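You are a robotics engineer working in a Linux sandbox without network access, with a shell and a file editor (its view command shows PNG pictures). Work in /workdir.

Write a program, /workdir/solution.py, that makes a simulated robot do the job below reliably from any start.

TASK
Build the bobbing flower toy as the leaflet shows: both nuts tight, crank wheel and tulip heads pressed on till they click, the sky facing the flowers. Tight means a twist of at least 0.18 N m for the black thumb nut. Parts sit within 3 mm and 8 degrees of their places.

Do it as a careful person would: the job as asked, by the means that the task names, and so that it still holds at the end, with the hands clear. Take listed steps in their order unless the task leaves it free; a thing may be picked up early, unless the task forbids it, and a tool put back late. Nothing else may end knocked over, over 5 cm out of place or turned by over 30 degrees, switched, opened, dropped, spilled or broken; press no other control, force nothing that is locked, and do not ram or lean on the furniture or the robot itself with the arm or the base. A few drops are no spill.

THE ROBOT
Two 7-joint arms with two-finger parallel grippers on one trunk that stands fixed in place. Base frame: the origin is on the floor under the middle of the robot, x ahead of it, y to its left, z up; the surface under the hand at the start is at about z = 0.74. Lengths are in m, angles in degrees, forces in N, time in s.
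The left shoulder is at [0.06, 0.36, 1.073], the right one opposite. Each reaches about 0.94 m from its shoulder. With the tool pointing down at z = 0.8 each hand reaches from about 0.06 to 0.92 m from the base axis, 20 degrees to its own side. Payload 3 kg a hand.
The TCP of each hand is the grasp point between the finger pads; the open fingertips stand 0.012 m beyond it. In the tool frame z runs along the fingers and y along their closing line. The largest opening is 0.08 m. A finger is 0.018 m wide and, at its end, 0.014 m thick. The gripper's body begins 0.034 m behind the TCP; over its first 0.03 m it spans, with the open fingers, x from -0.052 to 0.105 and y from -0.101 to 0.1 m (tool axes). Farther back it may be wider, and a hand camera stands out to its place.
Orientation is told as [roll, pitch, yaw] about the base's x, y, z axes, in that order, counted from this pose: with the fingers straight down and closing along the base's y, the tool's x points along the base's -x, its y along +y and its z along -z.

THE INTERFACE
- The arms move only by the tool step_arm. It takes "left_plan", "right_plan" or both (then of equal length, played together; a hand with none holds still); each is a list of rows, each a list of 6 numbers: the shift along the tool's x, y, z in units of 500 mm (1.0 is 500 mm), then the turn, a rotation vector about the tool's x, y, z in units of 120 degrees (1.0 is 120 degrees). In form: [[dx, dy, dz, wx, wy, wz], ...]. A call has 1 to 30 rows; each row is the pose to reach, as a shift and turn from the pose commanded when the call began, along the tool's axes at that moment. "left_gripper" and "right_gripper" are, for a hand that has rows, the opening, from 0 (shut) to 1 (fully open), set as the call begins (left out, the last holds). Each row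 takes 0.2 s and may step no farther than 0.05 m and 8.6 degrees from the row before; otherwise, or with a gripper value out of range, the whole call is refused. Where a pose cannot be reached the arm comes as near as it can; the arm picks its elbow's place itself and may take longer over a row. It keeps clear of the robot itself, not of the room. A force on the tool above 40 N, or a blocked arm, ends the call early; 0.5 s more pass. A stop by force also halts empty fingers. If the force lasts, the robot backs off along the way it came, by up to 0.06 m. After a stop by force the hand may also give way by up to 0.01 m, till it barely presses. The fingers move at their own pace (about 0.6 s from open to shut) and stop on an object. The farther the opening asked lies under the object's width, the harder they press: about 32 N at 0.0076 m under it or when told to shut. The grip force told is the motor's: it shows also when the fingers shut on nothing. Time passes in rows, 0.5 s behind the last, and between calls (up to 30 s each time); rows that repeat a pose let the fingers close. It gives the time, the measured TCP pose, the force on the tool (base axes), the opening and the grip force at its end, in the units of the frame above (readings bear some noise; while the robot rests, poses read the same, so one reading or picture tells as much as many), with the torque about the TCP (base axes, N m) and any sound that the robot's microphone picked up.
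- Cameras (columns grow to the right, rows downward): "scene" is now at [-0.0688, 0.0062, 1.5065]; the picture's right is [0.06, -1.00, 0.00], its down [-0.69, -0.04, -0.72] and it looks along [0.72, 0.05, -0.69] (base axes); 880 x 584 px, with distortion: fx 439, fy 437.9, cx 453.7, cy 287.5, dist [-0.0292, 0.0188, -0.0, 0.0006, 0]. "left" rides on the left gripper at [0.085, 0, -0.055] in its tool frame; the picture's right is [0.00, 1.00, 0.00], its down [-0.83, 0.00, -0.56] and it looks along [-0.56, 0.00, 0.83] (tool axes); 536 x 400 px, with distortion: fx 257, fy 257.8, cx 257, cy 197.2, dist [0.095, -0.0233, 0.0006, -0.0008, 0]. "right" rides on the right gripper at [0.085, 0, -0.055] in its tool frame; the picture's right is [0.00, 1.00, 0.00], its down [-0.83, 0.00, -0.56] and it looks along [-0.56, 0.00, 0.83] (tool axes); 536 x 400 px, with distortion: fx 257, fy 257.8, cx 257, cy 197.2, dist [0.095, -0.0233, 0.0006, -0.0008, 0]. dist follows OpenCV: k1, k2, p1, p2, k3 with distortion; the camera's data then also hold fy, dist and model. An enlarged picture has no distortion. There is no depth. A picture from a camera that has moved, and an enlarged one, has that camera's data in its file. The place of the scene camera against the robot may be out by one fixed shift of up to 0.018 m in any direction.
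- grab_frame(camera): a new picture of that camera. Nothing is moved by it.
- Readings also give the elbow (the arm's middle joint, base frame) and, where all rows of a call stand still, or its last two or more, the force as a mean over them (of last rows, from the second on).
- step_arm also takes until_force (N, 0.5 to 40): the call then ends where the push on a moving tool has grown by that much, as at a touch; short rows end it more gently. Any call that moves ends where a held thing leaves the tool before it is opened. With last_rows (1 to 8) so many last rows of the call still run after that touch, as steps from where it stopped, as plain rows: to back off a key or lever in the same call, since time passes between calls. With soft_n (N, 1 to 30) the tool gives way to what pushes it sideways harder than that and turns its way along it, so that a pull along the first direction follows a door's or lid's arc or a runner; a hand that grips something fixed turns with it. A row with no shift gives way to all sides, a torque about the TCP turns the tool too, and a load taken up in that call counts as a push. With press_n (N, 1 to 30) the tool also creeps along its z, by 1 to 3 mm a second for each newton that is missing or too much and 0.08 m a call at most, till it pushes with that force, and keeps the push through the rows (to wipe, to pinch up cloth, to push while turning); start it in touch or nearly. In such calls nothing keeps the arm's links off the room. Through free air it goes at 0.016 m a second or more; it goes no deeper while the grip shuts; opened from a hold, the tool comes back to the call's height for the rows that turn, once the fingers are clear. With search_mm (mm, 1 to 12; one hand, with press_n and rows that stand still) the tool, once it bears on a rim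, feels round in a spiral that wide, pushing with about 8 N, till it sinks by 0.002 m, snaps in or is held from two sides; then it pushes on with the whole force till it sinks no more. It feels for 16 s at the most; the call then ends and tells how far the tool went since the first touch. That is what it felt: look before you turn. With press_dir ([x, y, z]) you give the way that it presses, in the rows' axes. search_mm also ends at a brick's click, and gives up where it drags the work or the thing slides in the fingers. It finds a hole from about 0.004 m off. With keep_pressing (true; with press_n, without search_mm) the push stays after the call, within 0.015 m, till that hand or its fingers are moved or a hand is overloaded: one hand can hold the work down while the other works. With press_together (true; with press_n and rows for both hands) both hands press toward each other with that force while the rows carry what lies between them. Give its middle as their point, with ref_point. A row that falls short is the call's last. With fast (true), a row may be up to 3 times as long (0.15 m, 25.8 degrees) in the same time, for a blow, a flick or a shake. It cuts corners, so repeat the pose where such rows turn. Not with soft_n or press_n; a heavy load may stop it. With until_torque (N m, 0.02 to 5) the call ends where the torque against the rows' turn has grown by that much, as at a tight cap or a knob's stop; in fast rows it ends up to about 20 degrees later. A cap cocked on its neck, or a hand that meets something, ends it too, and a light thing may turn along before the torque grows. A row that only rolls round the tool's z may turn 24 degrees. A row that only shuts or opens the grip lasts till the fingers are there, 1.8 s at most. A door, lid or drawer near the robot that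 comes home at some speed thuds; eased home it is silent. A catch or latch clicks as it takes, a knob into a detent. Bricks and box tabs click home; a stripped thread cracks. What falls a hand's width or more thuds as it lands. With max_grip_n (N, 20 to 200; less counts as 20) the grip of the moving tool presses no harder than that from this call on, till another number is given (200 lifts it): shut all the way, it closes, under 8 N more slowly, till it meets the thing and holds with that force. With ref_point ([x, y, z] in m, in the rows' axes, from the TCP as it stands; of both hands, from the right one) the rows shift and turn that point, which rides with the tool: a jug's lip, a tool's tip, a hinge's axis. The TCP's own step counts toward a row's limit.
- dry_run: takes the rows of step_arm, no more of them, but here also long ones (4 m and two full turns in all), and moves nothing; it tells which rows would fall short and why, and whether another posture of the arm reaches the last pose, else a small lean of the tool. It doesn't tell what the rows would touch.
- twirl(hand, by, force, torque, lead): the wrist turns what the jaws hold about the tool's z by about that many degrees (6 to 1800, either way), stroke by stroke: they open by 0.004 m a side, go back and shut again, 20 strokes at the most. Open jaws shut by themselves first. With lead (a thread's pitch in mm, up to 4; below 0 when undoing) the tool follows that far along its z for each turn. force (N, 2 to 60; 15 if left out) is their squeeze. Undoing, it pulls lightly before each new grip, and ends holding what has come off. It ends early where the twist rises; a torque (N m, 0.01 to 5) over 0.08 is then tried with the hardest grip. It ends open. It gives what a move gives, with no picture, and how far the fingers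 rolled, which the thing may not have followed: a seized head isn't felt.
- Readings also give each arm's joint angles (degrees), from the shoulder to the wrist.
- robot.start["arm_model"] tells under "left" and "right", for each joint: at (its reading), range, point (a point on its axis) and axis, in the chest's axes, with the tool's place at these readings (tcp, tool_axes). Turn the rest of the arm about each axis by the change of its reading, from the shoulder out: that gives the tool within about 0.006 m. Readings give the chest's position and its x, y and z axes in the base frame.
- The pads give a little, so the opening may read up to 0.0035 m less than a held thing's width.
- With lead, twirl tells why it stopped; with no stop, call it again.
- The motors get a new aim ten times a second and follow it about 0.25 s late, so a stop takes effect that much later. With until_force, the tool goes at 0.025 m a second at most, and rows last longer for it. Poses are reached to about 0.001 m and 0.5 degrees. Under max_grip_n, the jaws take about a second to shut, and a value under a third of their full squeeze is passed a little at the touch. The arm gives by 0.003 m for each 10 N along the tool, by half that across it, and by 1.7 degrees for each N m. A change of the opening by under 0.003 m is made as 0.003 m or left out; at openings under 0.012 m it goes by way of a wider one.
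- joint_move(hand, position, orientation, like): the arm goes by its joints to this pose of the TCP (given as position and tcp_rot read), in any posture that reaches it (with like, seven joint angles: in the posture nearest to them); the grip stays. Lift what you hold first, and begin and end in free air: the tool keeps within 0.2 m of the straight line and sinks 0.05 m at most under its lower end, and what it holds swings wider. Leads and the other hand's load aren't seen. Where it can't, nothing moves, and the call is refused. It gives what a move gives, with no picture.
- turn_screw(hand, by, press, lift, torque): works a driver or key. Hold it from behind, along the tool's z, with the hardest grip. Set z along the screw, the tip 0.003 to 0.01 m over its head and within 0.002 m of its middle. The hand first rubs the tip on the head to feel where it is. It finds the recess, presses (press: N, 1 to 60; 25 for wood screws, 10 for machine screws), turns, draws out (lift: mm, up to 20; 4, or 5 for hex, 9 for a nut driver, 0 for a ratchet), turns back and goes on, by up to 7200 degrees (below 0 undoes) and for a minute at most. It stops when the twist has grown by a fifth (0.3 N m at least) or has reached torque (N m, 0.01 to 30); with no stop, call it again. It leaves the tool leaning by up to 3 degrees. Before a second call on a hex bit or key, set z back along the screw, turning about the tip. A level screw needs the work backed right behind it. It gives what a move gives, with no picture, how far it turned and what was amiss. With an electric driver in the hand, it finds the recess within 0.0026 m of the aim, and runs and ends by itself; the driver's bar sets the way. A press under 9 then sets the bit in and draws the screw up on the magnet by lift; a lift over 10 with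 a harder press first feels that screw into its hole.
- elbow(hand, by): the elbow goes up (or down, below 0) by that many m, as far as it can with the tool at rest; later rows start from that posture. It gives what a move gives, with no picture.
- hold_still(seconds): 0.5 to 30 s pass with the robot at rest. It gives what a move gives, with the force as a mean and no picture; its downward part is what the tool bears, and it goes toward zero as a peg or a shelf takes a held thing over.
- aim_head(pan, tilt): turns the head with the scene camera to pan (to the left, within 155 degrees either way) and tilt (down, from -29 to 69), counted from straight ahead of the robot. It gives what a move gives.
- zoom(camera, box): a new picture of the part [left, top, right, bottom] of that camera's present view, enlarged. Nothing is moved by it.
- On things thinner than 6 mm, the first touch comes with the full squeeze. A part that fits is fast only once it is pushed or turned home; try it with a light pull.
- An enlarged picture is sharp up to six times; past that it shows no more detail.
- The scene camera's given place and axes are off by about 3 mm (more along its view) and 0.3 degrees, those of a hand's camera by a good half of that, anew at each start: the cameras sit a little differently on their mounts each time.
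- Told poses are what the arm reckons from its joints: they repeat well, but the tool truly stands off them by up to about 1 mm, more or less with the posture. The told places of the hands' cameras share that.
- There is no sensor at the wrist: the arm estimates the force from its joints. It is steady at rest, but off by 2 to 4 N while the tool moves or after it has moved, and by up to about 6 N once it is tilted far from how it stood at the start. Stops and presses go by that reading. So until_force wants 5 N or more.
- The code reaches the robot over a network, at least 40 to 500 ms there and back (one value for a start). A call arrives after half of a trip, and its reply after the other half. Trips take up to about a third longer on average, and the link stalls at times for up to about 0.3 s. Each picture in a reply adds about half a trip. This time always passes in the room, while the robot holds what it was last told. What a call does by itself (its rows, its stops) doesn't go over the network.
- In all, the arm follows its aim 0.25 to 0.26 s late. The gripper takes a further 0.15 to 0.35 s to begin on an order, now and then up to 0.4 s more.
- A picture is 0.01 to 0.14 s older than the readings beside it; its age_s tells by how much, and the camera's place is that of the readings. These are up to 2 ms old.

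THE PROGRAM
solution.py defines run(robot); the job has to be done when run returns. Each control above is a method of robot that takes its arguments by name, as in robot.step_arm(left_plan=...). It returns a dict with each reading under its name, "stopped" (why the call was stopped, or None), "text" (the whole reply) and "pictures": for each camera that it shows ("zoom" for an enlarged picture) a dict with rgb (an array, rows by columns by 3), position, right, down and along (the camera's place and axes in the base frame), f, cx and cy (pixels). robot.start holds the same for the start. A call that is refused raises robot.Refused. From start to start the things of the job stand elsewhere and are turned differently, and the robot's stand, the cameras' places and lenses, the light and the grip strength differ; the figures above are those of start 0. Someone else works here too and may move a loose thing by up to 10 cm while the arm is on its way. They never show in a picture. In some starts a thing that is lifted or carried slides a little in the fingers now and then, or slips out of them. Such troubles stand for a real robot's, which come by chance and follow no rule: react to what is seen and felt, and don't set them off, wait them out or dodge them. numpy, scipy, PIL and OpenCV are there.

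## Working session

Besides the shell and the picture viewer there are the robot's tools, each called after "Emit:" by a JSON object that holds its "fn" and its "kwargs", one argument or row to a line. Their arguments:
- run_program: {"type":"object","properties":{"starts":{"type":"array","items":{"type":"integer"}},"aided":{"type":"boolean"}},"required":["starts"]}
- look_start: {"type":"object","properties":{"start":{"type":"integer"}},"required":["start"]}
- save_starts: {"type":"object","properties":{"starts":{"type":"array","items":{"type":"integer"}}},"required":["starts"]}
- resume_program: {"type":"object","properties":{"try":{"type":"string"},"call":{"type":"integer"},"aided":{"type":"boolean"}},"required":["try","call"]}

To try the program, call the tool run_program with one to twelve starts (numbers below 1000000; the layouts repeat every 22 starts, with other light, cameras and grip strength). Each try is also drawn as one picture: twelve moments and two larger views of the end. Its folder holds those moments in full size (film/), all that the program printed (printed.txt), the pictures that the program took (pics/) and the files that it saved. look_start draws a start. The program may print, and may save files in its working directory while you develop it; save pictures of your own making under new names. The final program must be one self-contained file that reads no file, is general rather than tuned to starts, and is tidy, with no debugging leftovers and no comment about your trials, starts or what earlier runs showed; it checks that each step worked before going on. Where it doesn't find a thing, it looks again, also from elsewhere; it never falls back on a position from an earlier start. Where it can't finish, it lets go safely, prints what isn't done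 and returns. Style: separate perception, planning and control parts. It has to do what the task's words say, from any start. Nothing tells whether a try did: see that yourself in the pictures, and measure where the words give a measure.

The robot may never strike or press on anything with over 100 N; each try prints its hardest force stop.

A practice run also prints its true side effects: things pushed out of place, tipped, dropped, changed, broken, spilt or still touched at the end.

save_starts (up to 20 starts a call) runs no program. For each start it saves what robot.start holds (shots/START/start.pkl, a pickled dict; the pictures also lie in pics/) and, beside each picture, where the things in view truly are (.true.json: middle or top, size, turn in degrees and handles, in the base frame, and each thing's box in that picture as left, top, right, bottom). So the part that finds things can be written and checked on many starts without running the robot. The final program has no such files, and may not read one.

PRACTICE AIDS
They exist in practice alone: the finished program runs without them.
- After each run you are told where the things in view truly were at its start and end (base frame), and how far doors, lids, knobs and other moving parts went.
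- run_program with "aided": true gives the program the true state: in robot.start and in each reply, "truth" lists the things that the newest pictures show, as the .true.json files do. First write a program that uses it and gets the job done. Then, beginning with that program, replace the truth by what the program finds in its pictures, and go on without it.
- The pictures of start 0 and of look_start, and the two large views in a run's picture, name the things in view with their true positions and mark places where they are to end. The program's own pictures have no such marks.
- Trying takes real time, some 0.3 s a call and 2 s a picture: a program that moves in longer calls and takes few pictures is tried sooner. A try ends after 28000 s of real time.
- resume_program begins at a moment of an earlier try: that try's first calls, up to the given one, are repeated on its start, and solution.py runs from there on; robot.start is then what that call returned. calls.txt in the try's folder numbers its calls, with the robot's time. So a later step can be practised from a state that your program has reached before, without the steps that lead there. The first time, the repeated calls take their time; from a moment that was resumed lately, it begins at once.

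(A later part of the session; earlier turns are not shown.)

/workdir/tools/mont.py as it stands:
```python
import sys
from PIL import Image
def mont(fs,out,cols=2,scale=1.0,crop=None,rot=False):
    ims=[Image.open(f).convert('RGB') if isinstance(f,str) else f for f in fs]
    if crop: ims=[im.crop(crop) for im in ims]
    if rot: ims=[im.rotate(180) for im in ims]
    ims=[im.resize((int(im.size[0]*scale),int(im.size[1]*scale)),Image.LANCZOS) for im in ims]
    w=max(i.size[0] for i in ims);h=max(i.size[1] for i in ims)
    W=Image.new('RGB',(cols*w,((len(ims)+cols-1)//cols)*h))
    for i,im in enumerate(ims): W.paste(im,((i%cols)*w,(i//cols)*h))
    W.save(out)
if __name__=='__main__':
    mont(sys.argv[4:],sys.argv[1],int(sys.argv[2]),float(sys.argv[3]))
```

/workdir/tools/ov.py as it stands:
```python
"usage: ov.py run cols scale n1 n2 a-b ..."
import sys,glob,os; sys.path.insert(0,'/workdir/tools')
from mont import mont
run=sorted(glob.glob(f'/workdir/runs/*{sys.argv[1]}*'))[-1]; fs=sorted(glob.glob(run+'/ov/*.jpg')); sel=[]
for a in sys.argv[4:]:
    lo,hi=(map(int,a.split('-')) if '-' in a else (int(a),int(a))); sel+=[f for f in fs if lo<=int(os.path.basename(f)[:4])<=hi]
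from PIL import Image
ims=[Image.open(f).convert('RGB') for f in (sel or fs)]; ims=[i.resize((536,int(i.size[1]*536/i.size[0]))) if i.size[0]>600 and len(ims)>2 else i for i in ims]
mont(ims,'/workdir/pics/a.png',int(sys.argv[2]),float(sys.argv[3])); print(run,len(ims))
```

```bash
cd /workdir; cat dev/dbg.py dev/full.py dev/res.py dev/lab.py dev/lab_set.py tools/story.py tools/log.sh; sed -n 1,60p tools/replay.py
```

```text
# ---------------- development hooks (not part of the final program)
import pickle,time,os,sys
np.set_printoptions(suppress=True,linewidth=170,precision=2)
class D: log=None; n=0; pic=0; t0=time.time(); b=None; draw=True; fits=[]
def LOG(*a):
    if D.log is None: D.log=open('log.txt','w')
    D.log.write(f'[{D.n} {time.time()-D.t0:.0f}s] '+' '.join(str(x) for x in a)+'\n'); D.log.flush()
def PS(T): return f"{np.round(at(T)*1000,1)} yaw {swing_and_yaw(T)[1]:.0f} lean {angle_between(T[:3,2],-Z):.0f}>{heading(T[:3,2]):.0f}"
_call=Rig.call
def call(s,tool,**k):
    D.n+=1
    r=_call(s,tool,**k)
    if tool=='zoom': D.pic+=1; D.raw=np.array(r['pictures']['zoom']['rgb']); D.truth=r.get('truth'); return r
    h=k.get('hand') or ('left' if 'left_plan' in k else 'right'); a=s.arms[h]
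    LOG(' ',tool,h,len(k.get(h+'_plan',[])),{x:(round(y,3) if isinstance(y,float) else y) for x,y in k.items() if 'plan' not in x and x!='hand'},PS(a.pose),'F',a.force.round(1),'o',round(a.opening*1000,1),('J',a.joints.round().astype(int).tolist()) if len(k.get(h+'_plan',[0]*20))>14 and 'until_force' not in k else '',('STOP '+r['stopped'][:110]) if r.get('stopped') else '',('SOUND '+str(r['sound'])) if r.get('sound') else '')
    extra=[l for l in r['text'].split('\n') if not l.startswith(('left_','right_','time','chest','head ','left joints','right joints'))]
    if 'heard' in r['text'] and not hasattr(D,'keys'): D.keys=1; LOG('KEYS',[(x,r[x]) for x in r if 'heard' in x or 'sound' in x])
    if extra and (tool!='step_arm' or 'heard' in r['text'] or 'out of reach' in r['text']): LOG('     TEXT',' | '.join(extra)[:500])
    return r
Rig.call=call
_look=Rig.look
def look(s,name,points,slack=.0003):
    v=_look(s,name,points,slack); v.num=D.n; v.raw=D.raw; return v
Rig.look=look
_fit=fit
NAMES={id(k.shape):k.name for k in globals().values() if isinstance(k,Kind)}; NAMES.update({id(k.shape):k.name for k in STEMS+TULIPS})
def fit(guesses,views,others=(),reach=.004):
    _fit(guesses,views,others,reach); r=guesses[0].camera_shifts
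    LOG('    fit',[getattr(v,'num',0) for v in views],' | '.join(f"{NAMES.get(id(g.shape),'grp')} s{g.support:.2f} n{g.points} d{np.r_[g.change[:3]*1000,np.degrees(g.change[3:])].round(1)}" for g in guesses),{k:(x*1000).round(1).tolist() for k,x in r.items() if norm(x)>.0003})
    for v in views: v.last=getattr(v,'last',{}); v.last.update({id(g.shape):(g.shape,g.pose,v.origin+r[v.name],[(h.shape,h.pose) for h in guesses if h is not g]+list(others)) for g in guesses})
    for v in D.fits:
        if v not in views: draw(v)
    D.fits=list(views)
def draw(v):
    if not D.draw: return
    im=np.clip(v.rgb*1.25,0,255).astype('u1'); o0=v.origin
    for sh,T,d,others in list(v.last.values())[-3:]:
        v.origin=d; o=Outline(v,sh,T,others+v.hands,120); off,st=o.match(v,.001)
        for p,dd,s in zip(o.pixels,off,st):
            c=(0,255,0) if s>.4 and abs(dd)*np.median(o.depth)/v.focal<.0006 else (255,255,0) if s>.4 else (255,0,255)
            cv2.circle(im,(int(p[0]*16),int(p[1]*16)),14,c,-1,cv2.LINE_AA,4)
    v.origin=o0
    if v.axes[1]@Z>.2: im=np.ascontiguousarray(im[::-1,::-1])
    cv2.putText(im,f'{v.num} {v.name}',(3,14),0,.5,(255,255,0)); os.makedirs('ov',exist_ok=True); cv2.imwrite(f'ov/{v.num:04d}.jpg',im[...,::-1])
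def traced(cls,name,show=lambda s,a,r:''):
    f=getattr(cls,name)
    def g(s,*a,**k):
        LOG(name,*[x.kind.name if isinstance(x,Thing) else x.side for x in a if isinstance(x,(Thing,Arm))]); t=time.time()
        try: r=f(s,*a,**k)
        except Mishap as e: LOG('  !!',name,e); raise
        m=show(s,a,r)
        if m: LOG('  ->',name,m,f'{time.time()-t:.1f}s')
        return r
    setattr(cls,name,g)
def GS(g): return 'held' if g is None else f"{g.side} {PS(g.tool)} open {g.opening*1000:.0f} back {(g.back*1000).round(0)} cost {g.cost:.1f} in-part {(at(inverse(g.station.pose)@g.tool)*1000).round(0)}"
traced(Handler,'plan',lambda s,a,r:'\n      pick '+GS(r[0])+'\n      place '+GS(r[1]) if r else 'NONE')
traced(Handler,'grips_on',lambda s,a,r:'\n      pick '+GS(r[0])+'\n      place '+GS(r[1]))
for n in 'take slide put_down survey calibrate_head withdraw recover carry give_room rake rescue lay_down look_about'.split(): traced(Handler,n)
_search_anyhow=search_anyhow
def search_anyhow(world,root,views,area,likely):
    if D.record and D.b:
        names={id(FINGER):'F',id(HAND):'H',id(LIMB):'L'}
        pickle.dump(dict(state=state_of(D.b),root=world.things.index(root),area=area,likely=likely,truth=getattr(D,'truth',None),
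            views=[dict(num=v.num,jpg=cv2.imencode('.png',v.raw)[1],name=v.name,origin=v.origin,axes=v.axes,f=v.focal,c=v.middle,slack=v.slack,hands=[(names[id(s)],T) for s,T in v.hands]) for v in views]),open(f'fa_{D.n:04d}.pkl','wb'))
    t=time.time(); g=_search_anyhow(world,root,views,area,likely)
    LOG('find_anyhow',root.kind.name,np.round(area[0],2),f's{g.support:.2f}' if g else None,(apply(g.pose,root.shape.middle)*1000).round(1) if trusted(g) else '',('z-axis',g.pose[:3,2].round(2)) if trusted(g) else '',f'{time.time()-t:.0f}s'); return g
_rescuing_grip=rescuing_grip
def rescuing_grip(thing,space):
    t=time.time(); r=_rescuing_grip(thing,space); LOG('rescuing_grip',GS(r[0])+f' slant {norm(turn_vector(inverse(r[0].tool@r[1])@thing.pose)):.0f}' if r else None,f'{time.time()-t:.0f}s'); return r
_init=Handler.__init__
def init(s,robot): _init(s,robot); D.b=s
Handler.__init__=init
traced(Handler,'eyes_on',lambda s,a,r:r)
for n in 'insert measure check click_on screw steady install straighten'.split(): traced(Builder,n)
_misfit=Seat.misfit
def misfit(s,t):
    r=_misfit(s,t); LOG('  misfit',t.kind.name,f'out {r[0]*1000:.1f} beside {r[1]*1000:.1f} askew {r[2]:.1f}'); return r
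Seat.misfit=misfit
def state_of(b):
    w=b.world; ix={id(t):i for i,t in enumerate(w.things)}
    return dict(n=D.n,things=[(t.local,None if t.parent is None else t.parent.side if isinstance(t.parent,Arm) else ix[id(t.parent)],{k:v for k,v in vars(t).items() if k not in('kind','shape','local','parent')}) for t in w.things],
        sensors={k:(vars(s.told),s.error,s.palette.cloth if s.palette else None) for k,s in b.rig.sensors.items()},widths={h:a.load_width for h,a in b.arms.items()},
        readings={k:v for k,v in b.rig.readings.items() if k not in('pictures','truth')},extra={k:v for k,v in vars(b).items() if isinstance(v,(int,float,str))})
def checkpoint(b,tag):
    pickle.dump(state_of(b),open(f'cp_{tag}.pkl','wb')); LOG('=== checkpoint',tag,'call',D.n)
def restore(robot,path):
    S=pickle.load(open(path,'rb')) if isinstance(path,str) else path; st=robot.start
    class R: pass
    fake=R(); fake.start=dict(S['readings'],pictures={k:dict(position=v[0]['origin'],right=v[0]['axes'][0],down=v[0]['axes'][1],along=v[0]['axes'][2],f=v[0]['focal'],cx=v[0]['middle'][0],cy=v[0]['middle'][1],rgb=np.zeros((v[0]['size'][1],v[0]['size'][0],3))) for k,v in S['sensors'].items()})
    b=Builder(fake); b.rig.robot=robot; D.n=S['n']; vars(b).update(S['extra'])
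    if st and 'left_position' in st: b.rig.readings=st
    if st and 'zoom' in st.get('pictures',{}): D.pic=1
    for k,(_,e,c) in S['sensors'].items(): b.rig.sensors[k].error=e; b.rig.sensors[k].palette=Palette(np.array([c]))
    for t,(T,p,more) in zip(b.world.things,S['things']):
        t.local=T; t.parent=None if p is None else b.arms[p] if isinstance(p,str) else b.world.things[p]; vars(t).update(more)
        if t.settled is None: t.settled=T
        if isinstance(p,str): b.arms[p].load=t; b.arms[p].load_width=S['widths'][p]
    for r in b.world.racks:
        if r.home is None: r.home=r.pose
    return b
def flush():
    for v in D.fits: draw(v)

def recorded(name):
    f=getattr(Builder,name)
    def g(s,*a):
        ix={id(t):i for i,t in enumerate(s.world.things)}
        def enc(x): return ('thing',ix[id(x)]) if isinstance(x,Thing) else ('arm',x.side) if isinstance(x,Arm) else ('seat',dict(vars(x),host=ix[id(x.host)])) if isinstance(x,Seat) else ('raw',x)
        if D.record:
            with open('rec.pkl','ab') as fh: pickle.dump(dict(name=name,n=D.n,pic=D.pic,args=[enc(x) for x in a],state=state_of(s)),fh)
        return f(s,*a)
    setattr(Builder,name,g)
D.record=True
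for n in 'measure sight sight_load check'.split():
    if hasattr(Builder,n): recorded(n)
import traceback
_install=Builder.install
def install(s,thing,seat):
    _install(s,thing,seat); D.done=getattr(D,'done',0)+1; checkpoint(s,f'i{D.done}')
Builder.install=install
_print=print
def print(*a): LOG('PRINT',*a)
def run(robot):
    b=Builder(robot)
    try: left=b.build()
    except Exception: LOG(traceback.format_exc()); left=['CRASH']
    flush(); LOG('END',left); _print(left,D.n,'calls',round(time.time()-D.t0),'s real',b.rig.readings['time'],'s robot')
# resume hook (after full): finds the checkpoint that matches robot.start
import glob
def matching(robot):
    st=robot.start
    for f in sorted(glob.glob('/workdir/runs/*/cp_*.pkl'),reverse=True):
        if int(f.split('/')[-2][:3])<42: continue
        r=pickle.load(open(f,'rb'))['readings']
        if 'time' in st and abs(r['time']-st['time'])<.3 and all(norm(np.subtract(r[k],st[k]))<.001 for k in('left_position','right_position')): return f
    return FALLBACK
FALLBACK=None; LAST=99
def run(robot):
    global leaflet_steps
    f=matching(robot); b=restore(robot,f); D.done=done=int(f.split('cp_i')[1][:-4]); LOG('RESUME',f)
    S=list(leaflet_steps(b.world))[done:LAST]; leaflet_steps=lambda w:S; b.prepare=lambda:None
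    try: left=b.build()
    except Exception: LOG(traceback.format_exc()); left=['CRASH']
    flush(); LOG('END',left); _print(left,D.n,'calls',round(time.time()-D.t0),'s real',b.rig.readings['time'],'s robot')
# drop lab (after full): lets parts fall on purpose
SEED=int(os.getcwd().split('start')[-1].split('/')[0]) if 'start' in os.getcwd() else 0
RNG=np.random.default_rng(SEED+int(time.time())%1000*1000); LAB=dict(p=1.0,steps=range(0,7),last=7,step=0,done=set())
exec(open('/workdir/dev/lab_set.py').read())
_carry=Handler.carry
def carry(s,grip):
    arm=s.arms[grip.side]
    if LAB['step'] in LAB['steps'] and LAB['step'] not in LAB['done']:
        LAB['done'].add(LAB['step'])
        if RNG.random()<LAB['p']: arm.drop_at=RNG.uniform(0,1)
    return _carry(s,grip)
Handler.carry=carry
_run=Arm.run
def arm_run(s,poses,opening=None,**o):
    u=getattr(s,'drop_at',None)
    if u is None or not s.load: return _run(s,poses,opening,**o)
    s.drop_at=None; poses=list(poses); k=max(1,int(u*(len(poses)-2)))
    _run(s,poses[:k]); load=s.load; LOG('LAB drop',load.kind.name,f'u {u:.2f} at',(load.middle*1000).round()); load.forget(); s.load=None
    _run(s,[s.pose]*3,min(s.opening+.03,.08)); raise Mishap('LAB drop')
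Arm.run=arm_run
_add=Builder.add
class Enough(Exception): pass
_persist=Builder.persist
def persist(s,tries,step,*a):
    if D.n>LAB.get('until',1e9): LAB['until']=1e9; raise Enough()
    return _persist(s,tries,step,*a)
Builder.persist=persist
def add(s,thing,seat):
    LAB['step']=k=[t for t,_ in _steps(s.world)].index(thing); n=D.n; t=time.time()
    if seat.host.root is not s.world.base or seat.host.stray or seat.host in LAB.setdefault('failed',[]): return True
    LAB['until']=n+LAB.get('calls',260)
    try: ok=_add(s,thing,seat)
    except Enough: ok=False
    LAB['until']=1e9
    LOG('LAB step',k,thing.kind.name,'OK' if ok else 'FAILED',D.n-n,'calls',round(time.time()-t),'s')
    if not ok and k>=6:
        LAB['failed'].append(thing); s.persist(2,s.put_away); return True
    return ok
Builder.add=add
Builder.straighten=lambda s,leaf:None
_steps=leaflet_steps
def leaflet_steps(w): return list(_steps(w))[:LAB['last']]
LAB.update(p=0.85,steps=range(6,19),last=19)
"story.py run [from to]: one line per step with its troubles"
import sys,re,glob
for d in sorted(glob.glob(f'/workdir/runs/*{sys.argv[1]}*')):
    lo,hi=(int(sys.argv[2]),int(sys.argv[3])) if len(sys.argv)>3 else (0,1e9)
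    print('==',d.split('/')[-1]); cur=[]; n0=0
    def out(tag):
        global cur
        if cur:
            r=[]
            for n,m in cur:
                if r and r[-1][1]==m: r[-1][2]+=1
                else: r.append([n,m,1])
            print(' ',tag,'; '.join(f"{n} {m}"+(f' x{c}' if c>1 else '') for n,m,c in r)[:int(__import__('os').environ.get('W',420))])
        cur=[]
    for l in open(d+'/log.txt'):
        m=re.match(r'\[(\d+) \d+s\] (.*)',l)
        if not m or not lo<=int(m[1])<=hi: continue
        n,t=int(m[1]),m[2]
        if t.startswith('PRINT Trouble'):
            t=t[15:].rstrip('.').replace('the ','').replace('no hand can bring','NOPLAN').replace(' to its place as things stand','').replace("isn't where it was",'GONE').replace('LAB drop','DROP').replace('no hand can get hold of','NOHOLD').replace('no hand gets at','NOGET')
            cur.append((n,t[:60]))
        elif t.startswith(('rake','give_room','lay_down')): cur.append((n,t.split()[0]))
        elif t.startswith('=== checkpoint'): out(t.split()[2])
        elif 'FAILED' in t: out('FAILED')
        elif t.startswith('Traceback'): cur.append((n,'CRASH'))
    out('end')
#!/bin/bash
# log.sh run from to [grep-v pattern]
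f=$(ls -d /workdir/runs/*$1* | tail -1)/log.txt
awk -v a=${2:-0} -v b=${3:-99999} '/^\[/{n=substr($1,2)+0} n>=a && n<=b' $f | grep -v -E "${4:-^$}" | sed -e 's/step_arm //' -e "s/; the commanded.*//" -e 's/stopped in row [0-9]* ([a-z ]*): //' -e 's/the force on the tool changed by as much as was asked/touch/' -e "s/'//g" -e 's/  */ /g' -e 's/ [0-9]*s\]/]/' -e 's/press_dir: \[[^]]*\]//' | cut -c1-${W:-200}
"offline replay of recorded perception steps"
import sys,glob,json,os
os.makedirs('/tmp/off',exist_ok=True); os.chdir('/tmp/off')
exec(open('/workdir/dev/flower.py').read()+open('/workdir/dev/dbg.py').read())
D.record=False; VERB=[True]
def LOG(*a):
    if VERB[0]: print(*a)
def rundir(run): return sorted(glob.glob(f'/workdir/runs/*{run}*'))[-1]
def records(run):
    out=[]
    with open(rundir(run)+'/rec.pkl','rb') as fh:
        while True:
            try: out.append(pickle.load(fh))
            except EOFError: return out
class Fake:
    start=None
    class Refused(Exception): pass
    def __init__(s,run,pic): s.files=sorted(glob.glob(rundir(run)+'/pics/*_zoom.png'),key=lambda f:int(os.path.basename(f).split('_')[0])); s.k=pic+int(os.environ.get('OFF',0))
    def zoom(s,camera,box):
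        f=s.files[s.k]; s.k+=1; d=json.load(open(f[:-3]+'json')); d['rgb']=cv2.imread(f)[...,::-1].copy()
        return dict(pictures=dict(zoom=d),text='')
def setup(run,r):
    b=restore(Fake(run,r['pic']),r['state'])
    def dec(k,x):
        if k=='seat': s=Seat.__new__(Seat); vars(s).update(x); s.host=b.world.things[x['host']]; return s
        return b.world.things[x] if k=='thing' else b.arms[x] if k=='arm' else x
    return b,[dec(*x) for x in r['args']]
def replay(run,r):
    b,a=setup(run,r)
    try: res=getattr(b,r['name'])(*a); err=None
    except Mishap as e: err=str(e)
    flush(); D.fits=[]
    return b,a,err
def show(ns,cols=3,scale=.8):
    sys.path.insert(0,'/workdir/tools'); from mont import mont; from PIL import Image
    mont([Image.open(f'/tmp/off/ov/{n:04d}.jpg').convert('RGB') for n in ns if os.path.exists(f'/tmp/off/ov/{n:04d}.jpg')],'/workdir/pics/a.png',cols,scale)
if __name__=='__main__':
    run=sys.argv[1]; R=records(run); lo,hi=int(sys.argv[2]),int(sys.argv[3]); os.system('rm -f /tmp/off/ov/*')
    for r in R:
        if lo<=r['n']<=hi: print('##',r['n'],r['name']); print('   =>',replay(run,r)[2])
    show(range(lo,hi+6),*(map(eval,sys.argv[4:6])))
```

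```bash
cd /workdir; W=330 python tools/story.py 050_start18; W=170 tools/log.sh 050_start18 215 300 'fit|TEXT' | head -120
```

```text
== 050_start18
  i3 78 camshaft slipped out of fingers
  FAILED 223 DROP; 287 crank wheel doesn't click; 297 NOHOLD crank wheel x10
  i7 318 DROP
  i8 365 DROP; 391 lay_down; 395 NOPLAN medium stem
  i9 446 DROP
  i10 491 DROP; 508 give_room; 541 lay_down; 545 NOPLAN leaf pair; 582 lay_down; 586 NOPLAN leaf pair; 622 lay_down; 627 NOPLAN leaf pair; 651 lay_down; 655 NOPLAN leaf pair; 680 lay_down; 684 NOPLAN leaf pair
  i11 739 DROP; 774 leaf pair isn't in its place
  i12 810 DROP
  FAILED 861 DROP; 969 purple tulip can't be found x2
  FAILED 1102 DROP; 1134 red tulip has slid in fingers; 1154 red tulip doesn't click; 1164 red tulip GONE; 1197 red tulip doesn't click x7
  i13 1350 DROP
  i14 1438 DROP
  i15 1510 DROP
  FAILED 1572 DROP; 1618 sky GONE; 1640 give_room x2; 1662 rake; 1685 give_room x2; 1708 rake; 1717 NOPLAN sky; 1736 give_room; 1736 rake; 1760 give_room; 1760 rake; 1784 give_room; 1784 rake; 1784 NOGET sky; 1785 give_room; 1785 rake; 1785 NOGET sky; 1786 give_room; 1786 rake; 1786 NOGET sky; 1787 give_room; 1787 rake; 1787 NOGET sky; 1
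[216] left 2 {} [700.3 285.2 818.8] yaw -66 lean 0>69 F [-0.9 1.5 -2.1] o 69.7 
[217] left 7 {until_force: 8} [698.6 283.5 775.6] yaw -66 lean 0>24 F [-0.1 1.2 0.1] o 69.7 
[219] left 4 {until_force: 8} [699.6 284.7 775.8] yaw -66 lean 0>-80 F [ 0.1 0.7 -0.5] o 69.7 
[220] left 1 {left_gripper: 0.0} [699.7 284.8 775.8] yaw -66 lean 0>-80 F [-0.4 0.8 -0.6] o 47.6 
[221] left 6 {} [699.3 284.7 810.4] yaw -66 lean 0>-80 F [ 0.6 -0.5 -0.6] o 47.9 
[221] carry
[222] left 4 {} [606.5 285.3 818.1] yaw -66 lean 0>-66 F [-1.1 -0.2 -0.7] o 47.9 
[222] LAB drop crank wheel u 0.22 at [610. 275. 814.]
[223] left 3 {left_gripper: 0.974} [606.3 284.9 818.3] yaw -66 lean 0>-66 F [-1.8 0.3 -1. ] o 77.9 
[223] !! carry LAB drop
[223] !! install LAB drop
[223] PRINT Trouble: LAB drop.
[223] recover
[223] survey
[224] left 26 {left_gripper: 1.0} [400.6 551. 998.4] yaw -25 lean 0>-134 F [ 0.4 -0.5 1.7] o 77.9 (J, [-32, -22, 3, 153, 2, 49, -56]) 
[225] look_about
[226] right 20 {right_gripper: 1.0} [ 520.9 -74.6 1015.2] yaw 54 lean 12>-116 F [-1.5 -0.1 -3.1] o 79.9 (J, [16, 8, 18, 115, -9, 68, -16]) 
[227] right 11 {} [ 561.2 93.3 1015.4] yaw 65 lean 16>-114 F [-1.6 0.2 -3.6] o 79.9 
[229] right 24 {right_gripper: 1.0} [ 669.3 143.3 1057.2] yaw 140 lean 32>-40 F [-1. -1. -2.4] o 79.9 (J, [39, 53, 18, 46, -46, 85, -85]) 
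[231] right 19 {right_gripper: 1.0} [ 498.4 -301.1 1058.6] yaw 67 lean 12>-40 F [-0.5 1.6 -1.1] o 79.9 (J, [6, -21, 5, 145, -9, 49, -51]) 
[232] right 15 {} [ 399.6 -549.4 1001.2] yaw 25 lean 0>-155 F [-1.6 -1.5 0.1] o 79.9 (J, [-15, -23, -14, 153, -8, 50, -48]) 
[233] left 16 {left_gripper: 1.0} [ 562.6 442.9 1015.6] yaw -64 lean 16>116 F [-0.1 0.9 -0.5] o 77.9 (J, [-21, 0, 16, 126, -17, 60, -60]) 
[235] left 24 {left_gripper: 1.0} [ 729.7 340.4 1057.3] yaw -140 lean 32>41 F [ 0.5 -0.4 -0.4] o 77.9 (J, [-13, 14, 20, 110, -43, 41, -106]) 
[237] left 29 {left_gripper: 1.0} [401.7 551.5 998.2] yaw -25 lean 0>-52 F [-1.1 0.1 -0.2] o 77.9 (J, [-36, -22, 7, 153, 4, 49, -58]) 
[238] find_anyhow crank wheel [0.64 0.27] s0.99 [636. 253. 752.7] (z-axis, array([ 0.74, -0.52, 0.42])) 15s
[238] install crank wheel
[238] plan crank wheel
[238] -> plan 
 pick left [632.3 263.4 772.2] yaw 56 lean 25>-28 open 61 back [-21. 11. 50.] cost 1.0 in-part [-2. -4. 0.]
 place left [ 558. -200. 768.1] yaw -180 lean 60>-0 open 70 back [-48. 0. 27.] cost 0.9 in-part [-2. -4. 0.] 4.8s
[238] take crank wheel
[239] left 28 {left_gripper: 0.762} [611.9 274.3 822.2] yaw 56 lean 25>-28 F [-1. 0.4 -0.7] o 60.9 (J, [-17, 28, 26, 138, 12, -7, 47]) 
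[241] left 1 {} [615.7 270.9 811.7] yaw 56 lean 25>-27 F [-0.9 0.6 -0.4] o 60.9 
[242] left 7 {until_force: 8} [631.3 262.7 772.4] yaw 56 lean 25>-27 F [-1. 0.1 -1. ] o 60.9 
[244] left 4 {until_force: 8} [633. 262.6 771.6] yaw 56 lean 25>-28 F [-0.7 0.4 -1.7] o 60.9 
[245] left 1 {left_gripper: 0.0} [633. 262.6 771.5] yaw 56 lean 25>-28 F [-0.7 0.3 -1.7] o 47.6 
[246] left 3 {} [633.6 262.4 786.3] yaw 56 lean 25>-28 F [ 0.6 -0.2 -2.1] o 47.6 
[246] carry
[247] left 22 {} [583. 36.9 868.5] yaw -59 lean 41>-8 F [ 0.1 0.4 -2.8] o 47.6 (J, [77, 37, -42, 134, 7, -16, -16]) 
[248] left 18 {} [ 559.5 -186.8 816.6] yaw -174 lean 59>-0 F [ 0.7 0.8 -2.7] o 47.6 (J, [98, 70, -57, 98, -30, 9, -66]) 
[249] left 6 {} [ 557.5 -200.4 817.7] yaw 180 lean 60>0 F [ 1.1 0.4 -2.9] o 47.6 
[251] left 6 {until_force: 8} [ 556.5 -200.7 783. ] yaw -180 lean 58>0 F [ 0.4 -0.1 -1. ] o 47.6 
[251] put_down left
[252] left 15 {until_force: 6} [ 556.9 -200.2 766.7] yaw 180 lean 58>1 F [0.9 1.5 0.9] o 47.6 
[252] withdraw left
[253] left 1 {left_gripper: 0.875} [ 557.4 -199.3 765.7] yaw 180 lean 58>1 F [-0.3 1.2 -2.5] o 69.4 
[254] left 10 {} [ 509.5 -199.9 793.4] yaw 180 lean 58>1 F [ 1.9 1.5 -2.4] o 69.4 
[254] plan crank wheel
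[254] -> plan 
 pick right [ 569.4 -200. 764.1] yaw -180 lean 30>-180 open 70 back [27. 0. 48.] cost 0.0 in-part [9. 0. 0.]
 place right [704.6 -64.9 799.7] yaw 89 lean 30>89 open 70 back [ -0. -28. 48.] cost 0.2 in-part [ 9. 0. -0.] 0.7s
[254] take crank wheel
[255] left 27 {left_gripper: 1.0} [ 456.6 163.6 1118.6] yaw -105 lean 30>-0 F [-0.6 0.4 -2.7] o 79.6 (J, [159, 48, -131, 151, 35, 40, -103]) 
[256] left 24 {} [ 399.3 549.8 1003. ] yaw -25 lean 0>79 F [ 0.1 -0.5 -0.4] o 79.6 (J, [102, 33, -132, 152, 30, 55, -77]) 
[257] joint_move left 0 {position: [0.4, 0.55, 1.0], orientation: [0.0, 0.0, -25.0], like: [-22, -25, -8, 152, -4, 53, -51]} [ 399.7 550.2 1000.7] yaw -25 lean 0>155 F [-
[258] right 22 {right_gripper: 0.875} [ 548.9 -283.7 1001.6] yaw 143 lean 23>-180 F [-2. -0.3 -0.4] o 70.0 (J, [11, 9, -4, 115, 4, 79, -137]) 
[259] right 17 {} [ 597.3 -200.4 811.8] yaw 180 lean 30>-180 F [-0.2 -0.1 -1.6] o 70.0 (J, [10, 40, 5, 99, 4, 71, -168]) 
[261] right 2 {} [ 590.5 -199.8 801.1] yaw 180 lean 30>-180 F [ 1.8 0.1 -1.1] o 70.0 
[262] right 7 {until_force: 8} [ 568.3 -200.5 764.4] yaw 179 lean 30>180 F [ 1.9 -0.6 -2. ] o 70.0 
[264] right 1 {right_gripper: 0.0} [ 568.3 -200.5 764.2] yaw 179 lean 30>180 F [ 1.9 -0.6 -2.1] o 47.9 
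[265] right 3 {} [ 568.4 -200.2 779.3] yaw 179 lean 30>180 F [ 1. 0.7 -2.7] o 47.9 
[265] carry
[266] right 26 {} [ 704.2 -105.6 831.1] yaw 90 lean 30>89 F [-4.2 -1.6 -0.6] o 47.9 (J, [14, 41, 4, 98, 44, 40, -107]) 
[268] right 6 {until_force: 8} [703.4 -88.5 800. ] yaw 89 lean 31>88 F [-2.1 -1.3 -0.5] o 47.9 
[268] eyes_on right
[269] left 19 {left_gripper: 1.0} [ 519.9 85.9 1025.4] yaw -17 lean 15>-14 F [ 0.1 0.5 -1.2] o 79.6 (J, [2, -6, 30, 136, -3, 35, 17]) 
[270] left 14 {} [550.6 -30.8 857.3] yaw -15 lean 18>-15 F [-1. 0. -0.1] o 79.6 
[270] -> eyes_on [right, left] 8.7s
[270] measure right crank wheel
[273] right 4 {until_force: 8} [704.5 -85.1 799.6] yaw 89 lean 30>88 F [-1.5 -1.4 0.4] o 47.9 
[273] steady left
[273] grips_on base left
[273] -> grips_on 
 pick left [706.4 69.8 837.4] yaw -91 lean 0>-151 open 78 back [ 0. 0. 55.] cost 0.0 in-part [ 0. 0. 98.]
 place left [706.4 69.8 837.4] yaw -91 lean 0>-151 open 78 back [ 0. 0. 55.] cost 0.0 in-part [ 0. 0. 98.] 0.5s
[274] left 30 {left_gripper: 0.971} [706.2 70.3 892. ] yaw -90 lean 0>-154 F [-0.3 0.3 -0.6] o 79.6 (J, [-4, 46, 37, 86, -30, 58, -50]) 
[276] left 1 {} [705.6 68. 882.1] yaw -90 lean 0>-117 F [ 0.3 0.8 -0.5] o 79.6 
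[277] left 7 {until_force: 8} [705.8 68.6 838.1] yaw -90 lean 0>153 F [-0.3 0.2 0.2] o 79.6 
[279] left 1 {left_gripper: 0.0} [705.9 68.6 838. ] yaw -90 lean 0>153 F [-0.7 0.5 1.1] o 55.8 
[279] insert right crank wheel
[280] right 16 {until_force: 7} [704.3 -67.1 800.1] yaw 89 lean 30>89 F [-0.7 -3.8 0.3] o 47.9 
[280] click_on right crank wheel
[281] right 8 {press_n: 12, } [705.9 -62.9 800.3] yaw 89 lean 30>89 F [ -3.5 -11.2 0. ] o 47.9 
[282] right 8 {press_n: 17, } [707. -60.2 800.2] yaw 89 lean 30>89 F [ -4.7 -16.3 -0.3] o 47.9 
[283] right 8 {press_n: 22, } [707.7 -57.6 800.7] yaw 89 lean 30>89 F [ -4.1 -21.3 -1.2] o 47.9 
[284] right 8 {press_n: 26, } [708.2 -54.9 801.1] yaw 89 lean 29>89 F [ -3. -25.4 -1. ] o 47.9 
[285] right 8 {press_n: 30, } [708.7 -52.3 800.9] yaw 89 lean 29>89 F [ -5. -29.9 1.2] o 47.9 
[286] right 8 {press_n: 30, } [708.7 -52.1 800.9] yaw 89 lean 29>89 F [ -4.7 -29.5 1.1] o 47.9 
[287] right 8 {press_n: 1, } [704.9 -60.3 800.5] yaw 89 lean 30>89 F [-1.6 -3.2 -1.3] o 47.9 
[287] !! click_on the crank wheel doesnt click
[287] !! install the crank wheel doesnt click
[287] PRINT Trouble: the crank wheel doesnt click.
[287] recover
[287] withdraw left
[288] left 1 {left_gripper: 0.971} [705.1 69.1 837.8] yaw -90 lean 0>153 F [ 0.6 -0.5 -0.2] o 77.9 
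[289] left 10 {} [705.7 68.9 893. ] yaw -90 lean 0>161 F [-0.4 0.7 0.3] o 77.9 
[289] withdraw right
[290] right 1 {right_gripper: 0.875} [704.5 -58. 800.2] yaw 89 lean 30>89 F [-1.7 -1.2 -0.4] o 69.7 
[291] right 10 {} [704.2 -86.4 847.8] yaw 89 lean 30>89 F [-1. -0.5 -2.7] o 69.7 
[291] survey
[292] left 22 {left_gripper: 1.0} [ 448.1 473.7 1000. ] yaw -35 lean 0>0 F [-1.3 -0.9 -0.3] o 77.9 (J, [-41, -21, 25, 150, 12, 50, -60]) 
[293] left 8 {} [400.5 550.3 999.8] yaw -25 lean 0>-115 F [-0.7 -2.3 0.3] o 77.9 
[294] joint_move left 0 {position: [0.4, 0.55, 1.0], orientation: [0.0, 0.0, -25.0], like: [-22, -25, -8, 152, -4, 53, -51]} [400.3 550. 999.9] yaw -25 lean 0>128 F [-0.2
[295] right 24 {right_gripper: 1.0} [ 448.2 -477.7 999.2] yaw 35 lean 5>90 F [-0.5 1.7 0.5] o 79.9 (J, [-3, -19, -16, 149, 0, 50, -52]) 
[296] right 8 {} [ 400.3 -549.5 1000.3] yaw 25 lean 0>0 F [-1.9 1.3 -1.1] o 79.9 
[297] install crank wheel
[297] !! install no hand can get hold of the crank wheel
[297] PRINT Trouble: no hand can get hold of the crank wheel.
[297] recover
[297] survey
[298] install crank wheel
[298] !! install no hand can get hold of the crank wheel
[298] PRINT Trouble: no hand can get hold of the crank wheel.
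[298] recover
[298] survey
[299] install crank wheel
[299] !! install no hand can get hold of the crank wheel
[299] PRINT Trouble: no hand can get hold of the crank wheel.
[299] recover
[299] survey
```

```bash
cd /workdir; W=250 tools/log.sh 050_start18 270 290 | grep -E "TEXT|fit" | head -30; ls runs/050_start18 | head -50; ls runs/050_start18/film; cat runs/050_start18/printed.txt | tail -5; W=170 tools/log.sh 050_start18 1134 1200 'fit' | head -90
```

```text
[272] fit [271, 272] crank wheel s0.86 n373 d[-0. 0.2 -0.2 0. -0. 0.2] {left: [0.2, 1.7, 0.2]}
[272] fit [271, 272] grp s0.67 n144 d[ 0.5 1. -0.7 -0. 0.1 0. ] {left: [0.8, 0.2, -0.5]}
[272] fit [271, 272] grp s0.70 n147 d[-4.6 0.4 -0.7 -0. 0.1 1.6] {left: [0.3, -0.3, -0.4]}
[272] fit [271, 272] grp s0.66 n144 d[ 9.2 0.4 -1.1 -0.1 0.2 -4.7] {left: [-0.0, -0.5, -0.8]}
[272] fit [271, 272] crank wheel s0.86 n374 d[ 0.1 0. 0. -0. 0. -0. ] | grp s0.64 n151 d[-0.1 -0.4 0.3 -0.1 0.1 0.1] {}
[275] fit [275] grp s0.96 n165 d[-0.9 -1.2 -0.1 -0. 0.3 0.1] {}
[278] fit [278] grp s0.93 n126 d[ 0.7 -0.4 -0.4 -0.1 -0.1 -0. ] {}
calls.txt
cp_i1.pkl
cp_i10.pkl
cp_i11.pkl
cp_i12.pkl
cp_i13.pkl
cp_i14.pkl
cp_i15.pkl
cp_i2.pkl
cp_i3.pkl
cp_i4.pkl
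cp_i5.pkl
cp_i6.pkl
cp_i7.pkl
cp_i8.pkl
cp_i9.pkl
fa_0094.pkl
fa_0238.pkl
fa_0335.pkl
fa_0383.pkl
fa_0410.pkl
fa_0463.pkl
fa_0508.pkl
fa_0533.pkl
fa_0561.pkl
fa_0603.pkl
fa_0644.pkl
fa_0672.pkl
fa_0699.pkl
fa_0754.pkl
fa_0786.pkl
fa_0800.pkl
fa_0821.pkl
fa_0872.pkl
fa_0880.pkl
fa_0893.pkl
fa_0901.pkl
fa_0915.pkl
fa_0928.pkl
fa_0942.pkl
fa_0955.pkl
fa_0969.pkl
fa_0978.pkl
fa_0986.pkl
fa_0999.pkl
fa_1007.pkl
fa_1021.pkl
fa_1035.pkl
fa_1049.pkl
fa_1062.pkl
00_0s.png
01_98s.png
02_162s.png
03_375s.png
04_945s.png
05_1444s.png
06_1788s.png
07_2464s.png
08_3370s.png
09_4365s.png
10_4854s.png
11_5520s.png
[] 1793 calls 3836 s real 5486.1 s robot
[1134] !! install the red tulip has slid in the fingers
[1134] PRINT Trouble: the red tulip has slid in the fingers.
[1134] recover
[1135] right 8 {until_force: 15} [711.1 124. 980.8] yaw -180 lean 72>-1 F [ 1.6 0.1 -2.2] o 32.6 
[1136] elbow right 0 {by: 0.15} [711.1 124. 980.8] yaw -180 lean 72>-1 F [ 1.6 0.2 -2.3] o 32.6 (J, [43, 41, -2, 86, -105, 41, -55]) 
[1136] TEXT right hand out of reach, approached as far as the arm can: row 1
[1136] survey
[1137] left 25 {left_gripper: 1.0} [400.2 550.1 998.3] yaw -25 lean 0>2 F [-1.1 0.9 0.8] o 79.9 (J, [-41, -22, 12, 153, 6, 49, -59]) 
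[1138] install red tulip
[1138] plan red tulip
[1138] -> plan 
 pick held
 place right [710.4 121.3 952.1] yaw 146 lean 76>-34 open 55 back [-44. 30. 13.] cost 0.0 in-part [-0. -0. 22.] 0.7s
[1138] carry
[1139] right 19 {} [ 710.3 120.9 1006.3] yaw 146 lean 76>-34 F [ 0.3 1.7 -0.6] o 32.6 (J, [50, 54, 0, 62, -80, 78, -65]) 
[1141] right 6 {until_force: 8} [710.2 120.9 971.3] yaw 146 lean 76>-34 F [0.2 1.1 0.2] o 32.6 
[1141] eyes_on right
[1142] left 23 {left_gripper: 1.0} [ 722.9 235. 1144.3] yaw -137 lean 7>16 F [-1.1 -1.5 -1.3] o 79.9 (J, [-14, 19, 30, 86, -14, 71, -118]) 
[1143] left 11 {} [ 822.9 151.4 1065.4] yaw -165 lean 9>14 F [ 0.5 -1.4 -1.3] o 79.9 
[1143] -> eyes_on [right, left] 8.4s
[1143] measure right red tulip
[1146] right 6 {until_force: 8} [711.7 123.6 963.7] yaw 147 lean 75>-34 F [0.6 0.7 0.5] o 32.6 
[1146] insert right red tulip
[1147] right 12 {until_force: 7} [711.9 123.5 951.9] yaw 147 lean 75>-34 F [-0.4 1.7 1.6] o 32.6 
[1147] click_on right red tulip
[1148] right 8 {press_n: 12, } [712.2 123.5 947.7] yaw 147 lean 75>-35 F [-0.7 -0.1 11.3] o 32.6 
[1149] right 8 {press_n: 17, } [712. 123.2 947.7] yaw 147 lean 75>-34 F [-0.7 -0.2 16. ] o 32.6 
[1150] right 8 {press_n: 22, } [712.1 123.3 947.6] yaw 147 lean 75>-34 F [-1.1 0.1 21.9] o 32.6 
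[1151] right 8 {press_n: 26, } [712.2 123. 940.1] yaw 147 lean 76>-34 F [-0.2 0. 22.7] o 32.6 
[1152] right 8 {press_n: 30, } [711.4 124. 928.9] yaw 147 lean 75>-34 F [ 0.6 0.9 15.7] o 32.6 
[1153] right 8 {press_n: 30, } [710.4 123.3 897.4] yaw 147 lean 75>-34 F [-2.3 0.9 20.5] o 6.8 
[1154] right 8 {press_n: 1, } [710.2 122.3 897.8] yaw 147 lean 75>-35 F [ 1. 2.6 -0.5] o 6.8 
[1154] !! click_on the red tulip doesnt click
[1154] !! install the red tulip doesnt click
[1154] PRINT Trouble: the red tulip doesnt click.
[1154] recover
[1154] withdraw right
[1155] right 1 {right_gripper: 0.688} [710.7 121.9 898.3] yaw 147 lean 75>-35 F [-0.1 1.7 1.2] o 54.7 
[1156] right 10 {} [666.5 151.8 911.2] yaw 147 lean 75>-35 F [ 2.6 -0.2 -1.1] o 54.7 
[1156] survey
[1157] left 20 {left_gripper: 1.0} [ 461.9 488.2 1089.9] yaw -45 lean 1>8 F [-0.1 -1.1 -0.7] o 79.9 (J, [-34, -24, 15, 140, 7, 62, -69]) 
[1158] left 11 {} [400.2 551. 999.8] yaw -25 lean 0>65 F [-1.5 -0.6 -1. ] o 79.9 
[1159] right 24 {right_gripper: 1.0} [ 498.1 -289.5 1051.4] yaw 71 lean 28>-34 F [ 0.7 1.5 -1.5] o 79.6 (J, [29, -25, -16, 151, -43, 41, -26]) 
[1160] right 16 {} [ 398.7 -549.6 1000.3] yaw 25 lean 0>-155 F [-1.5 0.7 -0.4] o 79.6 (J, [15, -30, -44, 152, -26, 54, -34]) 
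[1161] joint_move right 0 {position: [0.4, -0.55, 1.0], orientation: [0.0, 0.0, 25.0], like: [-22, -25, -8, 152, -4, 53, -51]} [ 400.3 -549.6 1000. ] yaw 25 lean 0>160 F 
[1162] install red tulip
[1163] left 27 {left_gripper: 0.7} [690.6 156.4 930. ] yaw -60 lean 46>-62 F [-1.8 0.9 -1.2] o 56.1 (J, [-13, 26, 31, 116, 67, 23, -107]) 
[1164] !! install the red tulip isnt where it was
[1164] PRINT Trouble: the red tulip isnt where it was.
[1164] recover
[1164] survey
[1165] left 27 {left_gripper: 1.0} [ 398.8 549.8 1000. ] yaw -25 lean 0>20 F [ 0.6 -0.1 -1.3] o 79.9 (J, [-41, -23, 12, 154, 6, 49, -59]) 
[1166] look_about
[1167] right 19 {right_gripper: 1.0} [ 654.7 -145.3 1015.7] yaw 57 lean 13>-115 F [-0.3 1.3 -2.3] o 79.6 (J, [9, 24, 16, 94, -15, 74, -27]) 
[1168] right 9 {} [ 716.6 -42.8 1014.3] yaw 65 lean 16>-115 F [ 0.8 0.3 -1.9] o 79.6 
[1170] right 24 {right_gripper: 1.0} [ 788. 8.1 1058. ] yaw 140 lean 32>-40 F [-0.8 0. -0.9] o 79.6 (J, [26, 53, 15, 46, -44, 76, -97]) 
[1172] right 19 {right_gripper: 1.0} [ 518. -380.3 1060. ] yaw 60 lean 10>-39 F [-0.2 1.2 -0.7] o 79.6 (J, [-6, -18, 5, 142, -6, 48, -58]) 
[1173] right 13 {} [ 400.4 -550.7 1001.5] yaw 25 lean 0>-136 F [-1.6 -0.2 -1.3] o 79.6 
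[1174] left 23 {left_gripper: 1.0} [ 768.8 330. 1014.6] yaw -65 lean 16>115 F [ 0.1 -0.9 -1.2] o 79.9 (J, [-12, 41, 28, 69, -31, 84, -48]) 
[1176] left 24 {left_gripper: 1.0} [ 896.1 235.1 1057.6] yaw -140 lean 32>40 F [ 0.2 -0.3 -3.1] o 79.9 (J, [1, 56, 28, 45, -52, 69, -112]) 
[1178] left 20 {left_gripper: 1.0} [ 475.5 504.2 1055.9] yaw -42 lean 5>36 F [ 1.4 -0.8 -1.1] o 79.9 (J, [-43, -22, 23, 144, 9, 52, -68]) 
[1179] left 9 {} [ 400.4 550. 1000.4] yaw -25 lean 0>173 F [-0.1 -0.3 -1.4] o 79.9 
[1180] joint_move left 0 {position: [0.4, 0.55, 1.0], orientation: [0.0, 0.0, -25.0], like: [-22, -25, -8, 152, -4, 53, -51]} [ 400.4 550.1 1000.2] yaw -25 lean 0>65 F [-
[1181] find_anyhow red tulip [0.85 0.16] s0.93 [711.4 122.1 939. ] (z-axis, array([-0.01, 0. , 1. ])) 1s
[1181] install red tulip
[1182] left 20 {left_gripper: 0.7} [ 693.1 147. 1000.7] yaw 34 lean 0>-70 F [-0.7 -2.4 -0.7] o 56.1 (J, [6, 25, 14, 96, -7, 60, 56]) 
[1183] left 6 {} [710.5 121. 994.3] yaw 37 lean 1>-32 F [-0.1 -0.8 -1.1] o 56.1 
[1185] left 1 {} [710.1 120.7 984.7] yaw 37 lean 1>-135 F [-0.1 -0.1 -1.6] o 56.1 
[1186] left 7 {until_force: 8} [710.5 120.3 940.6] yaw 37 lean 1>-135 F [-2.3 -0.4 -1.9] o 56.1 
[1188] left 1 {left_gripper: 0.0} [710.5 120.3 940.6] yaw 37 lean 1>-135 F [-2.3 -0.4 -2. ] o 33.3 
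[1188] eyes_on left
[1189] right 20 {right_gripper: 1.0} [ 638.3 -121.3 1016.2] yaw 72 lean 17>74 F [-0.6 -0.7 -1.5] o 79.6 (J, [11, 12, 10, 114, 17, 45, -63]) 
[1190] right 6 {} [ 651.8 -97.2 1016.5] yaw 75 lean 18>76 F [-1.3 -1.7 -3.4] o 79.6 
[1190] -> eyes_on [left, right] 7.3s
[1190] click_on left red tulip
[1191] left 8 {press_n: 12, } [711.5 119. 940.4] yaw 37 lean 1>-118 F [-0.6 0.8 13.3] o 33.3 
[1192] left 8 {press_n: 17, } [711.4 119. 940.3] yaw 37 lean 1>-112 F [ 0. -0.4 16.9] o 33.3 
[1193] left 8 {press_n: 22, } [712.1 118.7 940.3] yaw 37 lean 1>-101 F [-1.2 0. 20.4] o 33.3 
[1194] left 8 {press_n: 26, } [712.2 118.1 940.1] yaw 37 lean 1>-95 F [-1.6 0.9 26. ] o 33.3 
[1195] left 8 {press_n: 30, } [713.1 118.2 939.4] yaw 37 lean 1>-84 F [-1.3 1.3 30.4] o 33.3 
[1196] left 8 {press_n: 30, } [713. 117.5 938. ] yaw 37 lean 1>-87 F [-1.8 1. 29.8] o 33.3 
[1197] left 8 {press_n: 1, } [710.4 119.5 938.3] yaw 37 lean 1>-139 F [0.7 0.3 0.5] o 33.3 
[1197] !! click_on the red tulip doesnt click
[1197] !! install the red tulip doesnt click
[1197] PRINT Trouble: the red tulip doesnt click.
[1197] recover
[1197] withdraw left
[1198] left 1 {left_gripper: 0.7} [710. 119.4 936.9] yaw 37 lean 1>-139 F [0.5 0.5 0.4] o 56.4 
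[1199] left 10 {} [709.8 119.6 991.3] yaw 37 lean 1>-139 F [ 0.2 -1.1 -0.8] o 56.4 
[1199] survey
```

```bash
cd /workdir; python tools/ov.py 050_start18 4 0.7 267-297
```

```text
/workdir/runs/050_start18 6
```

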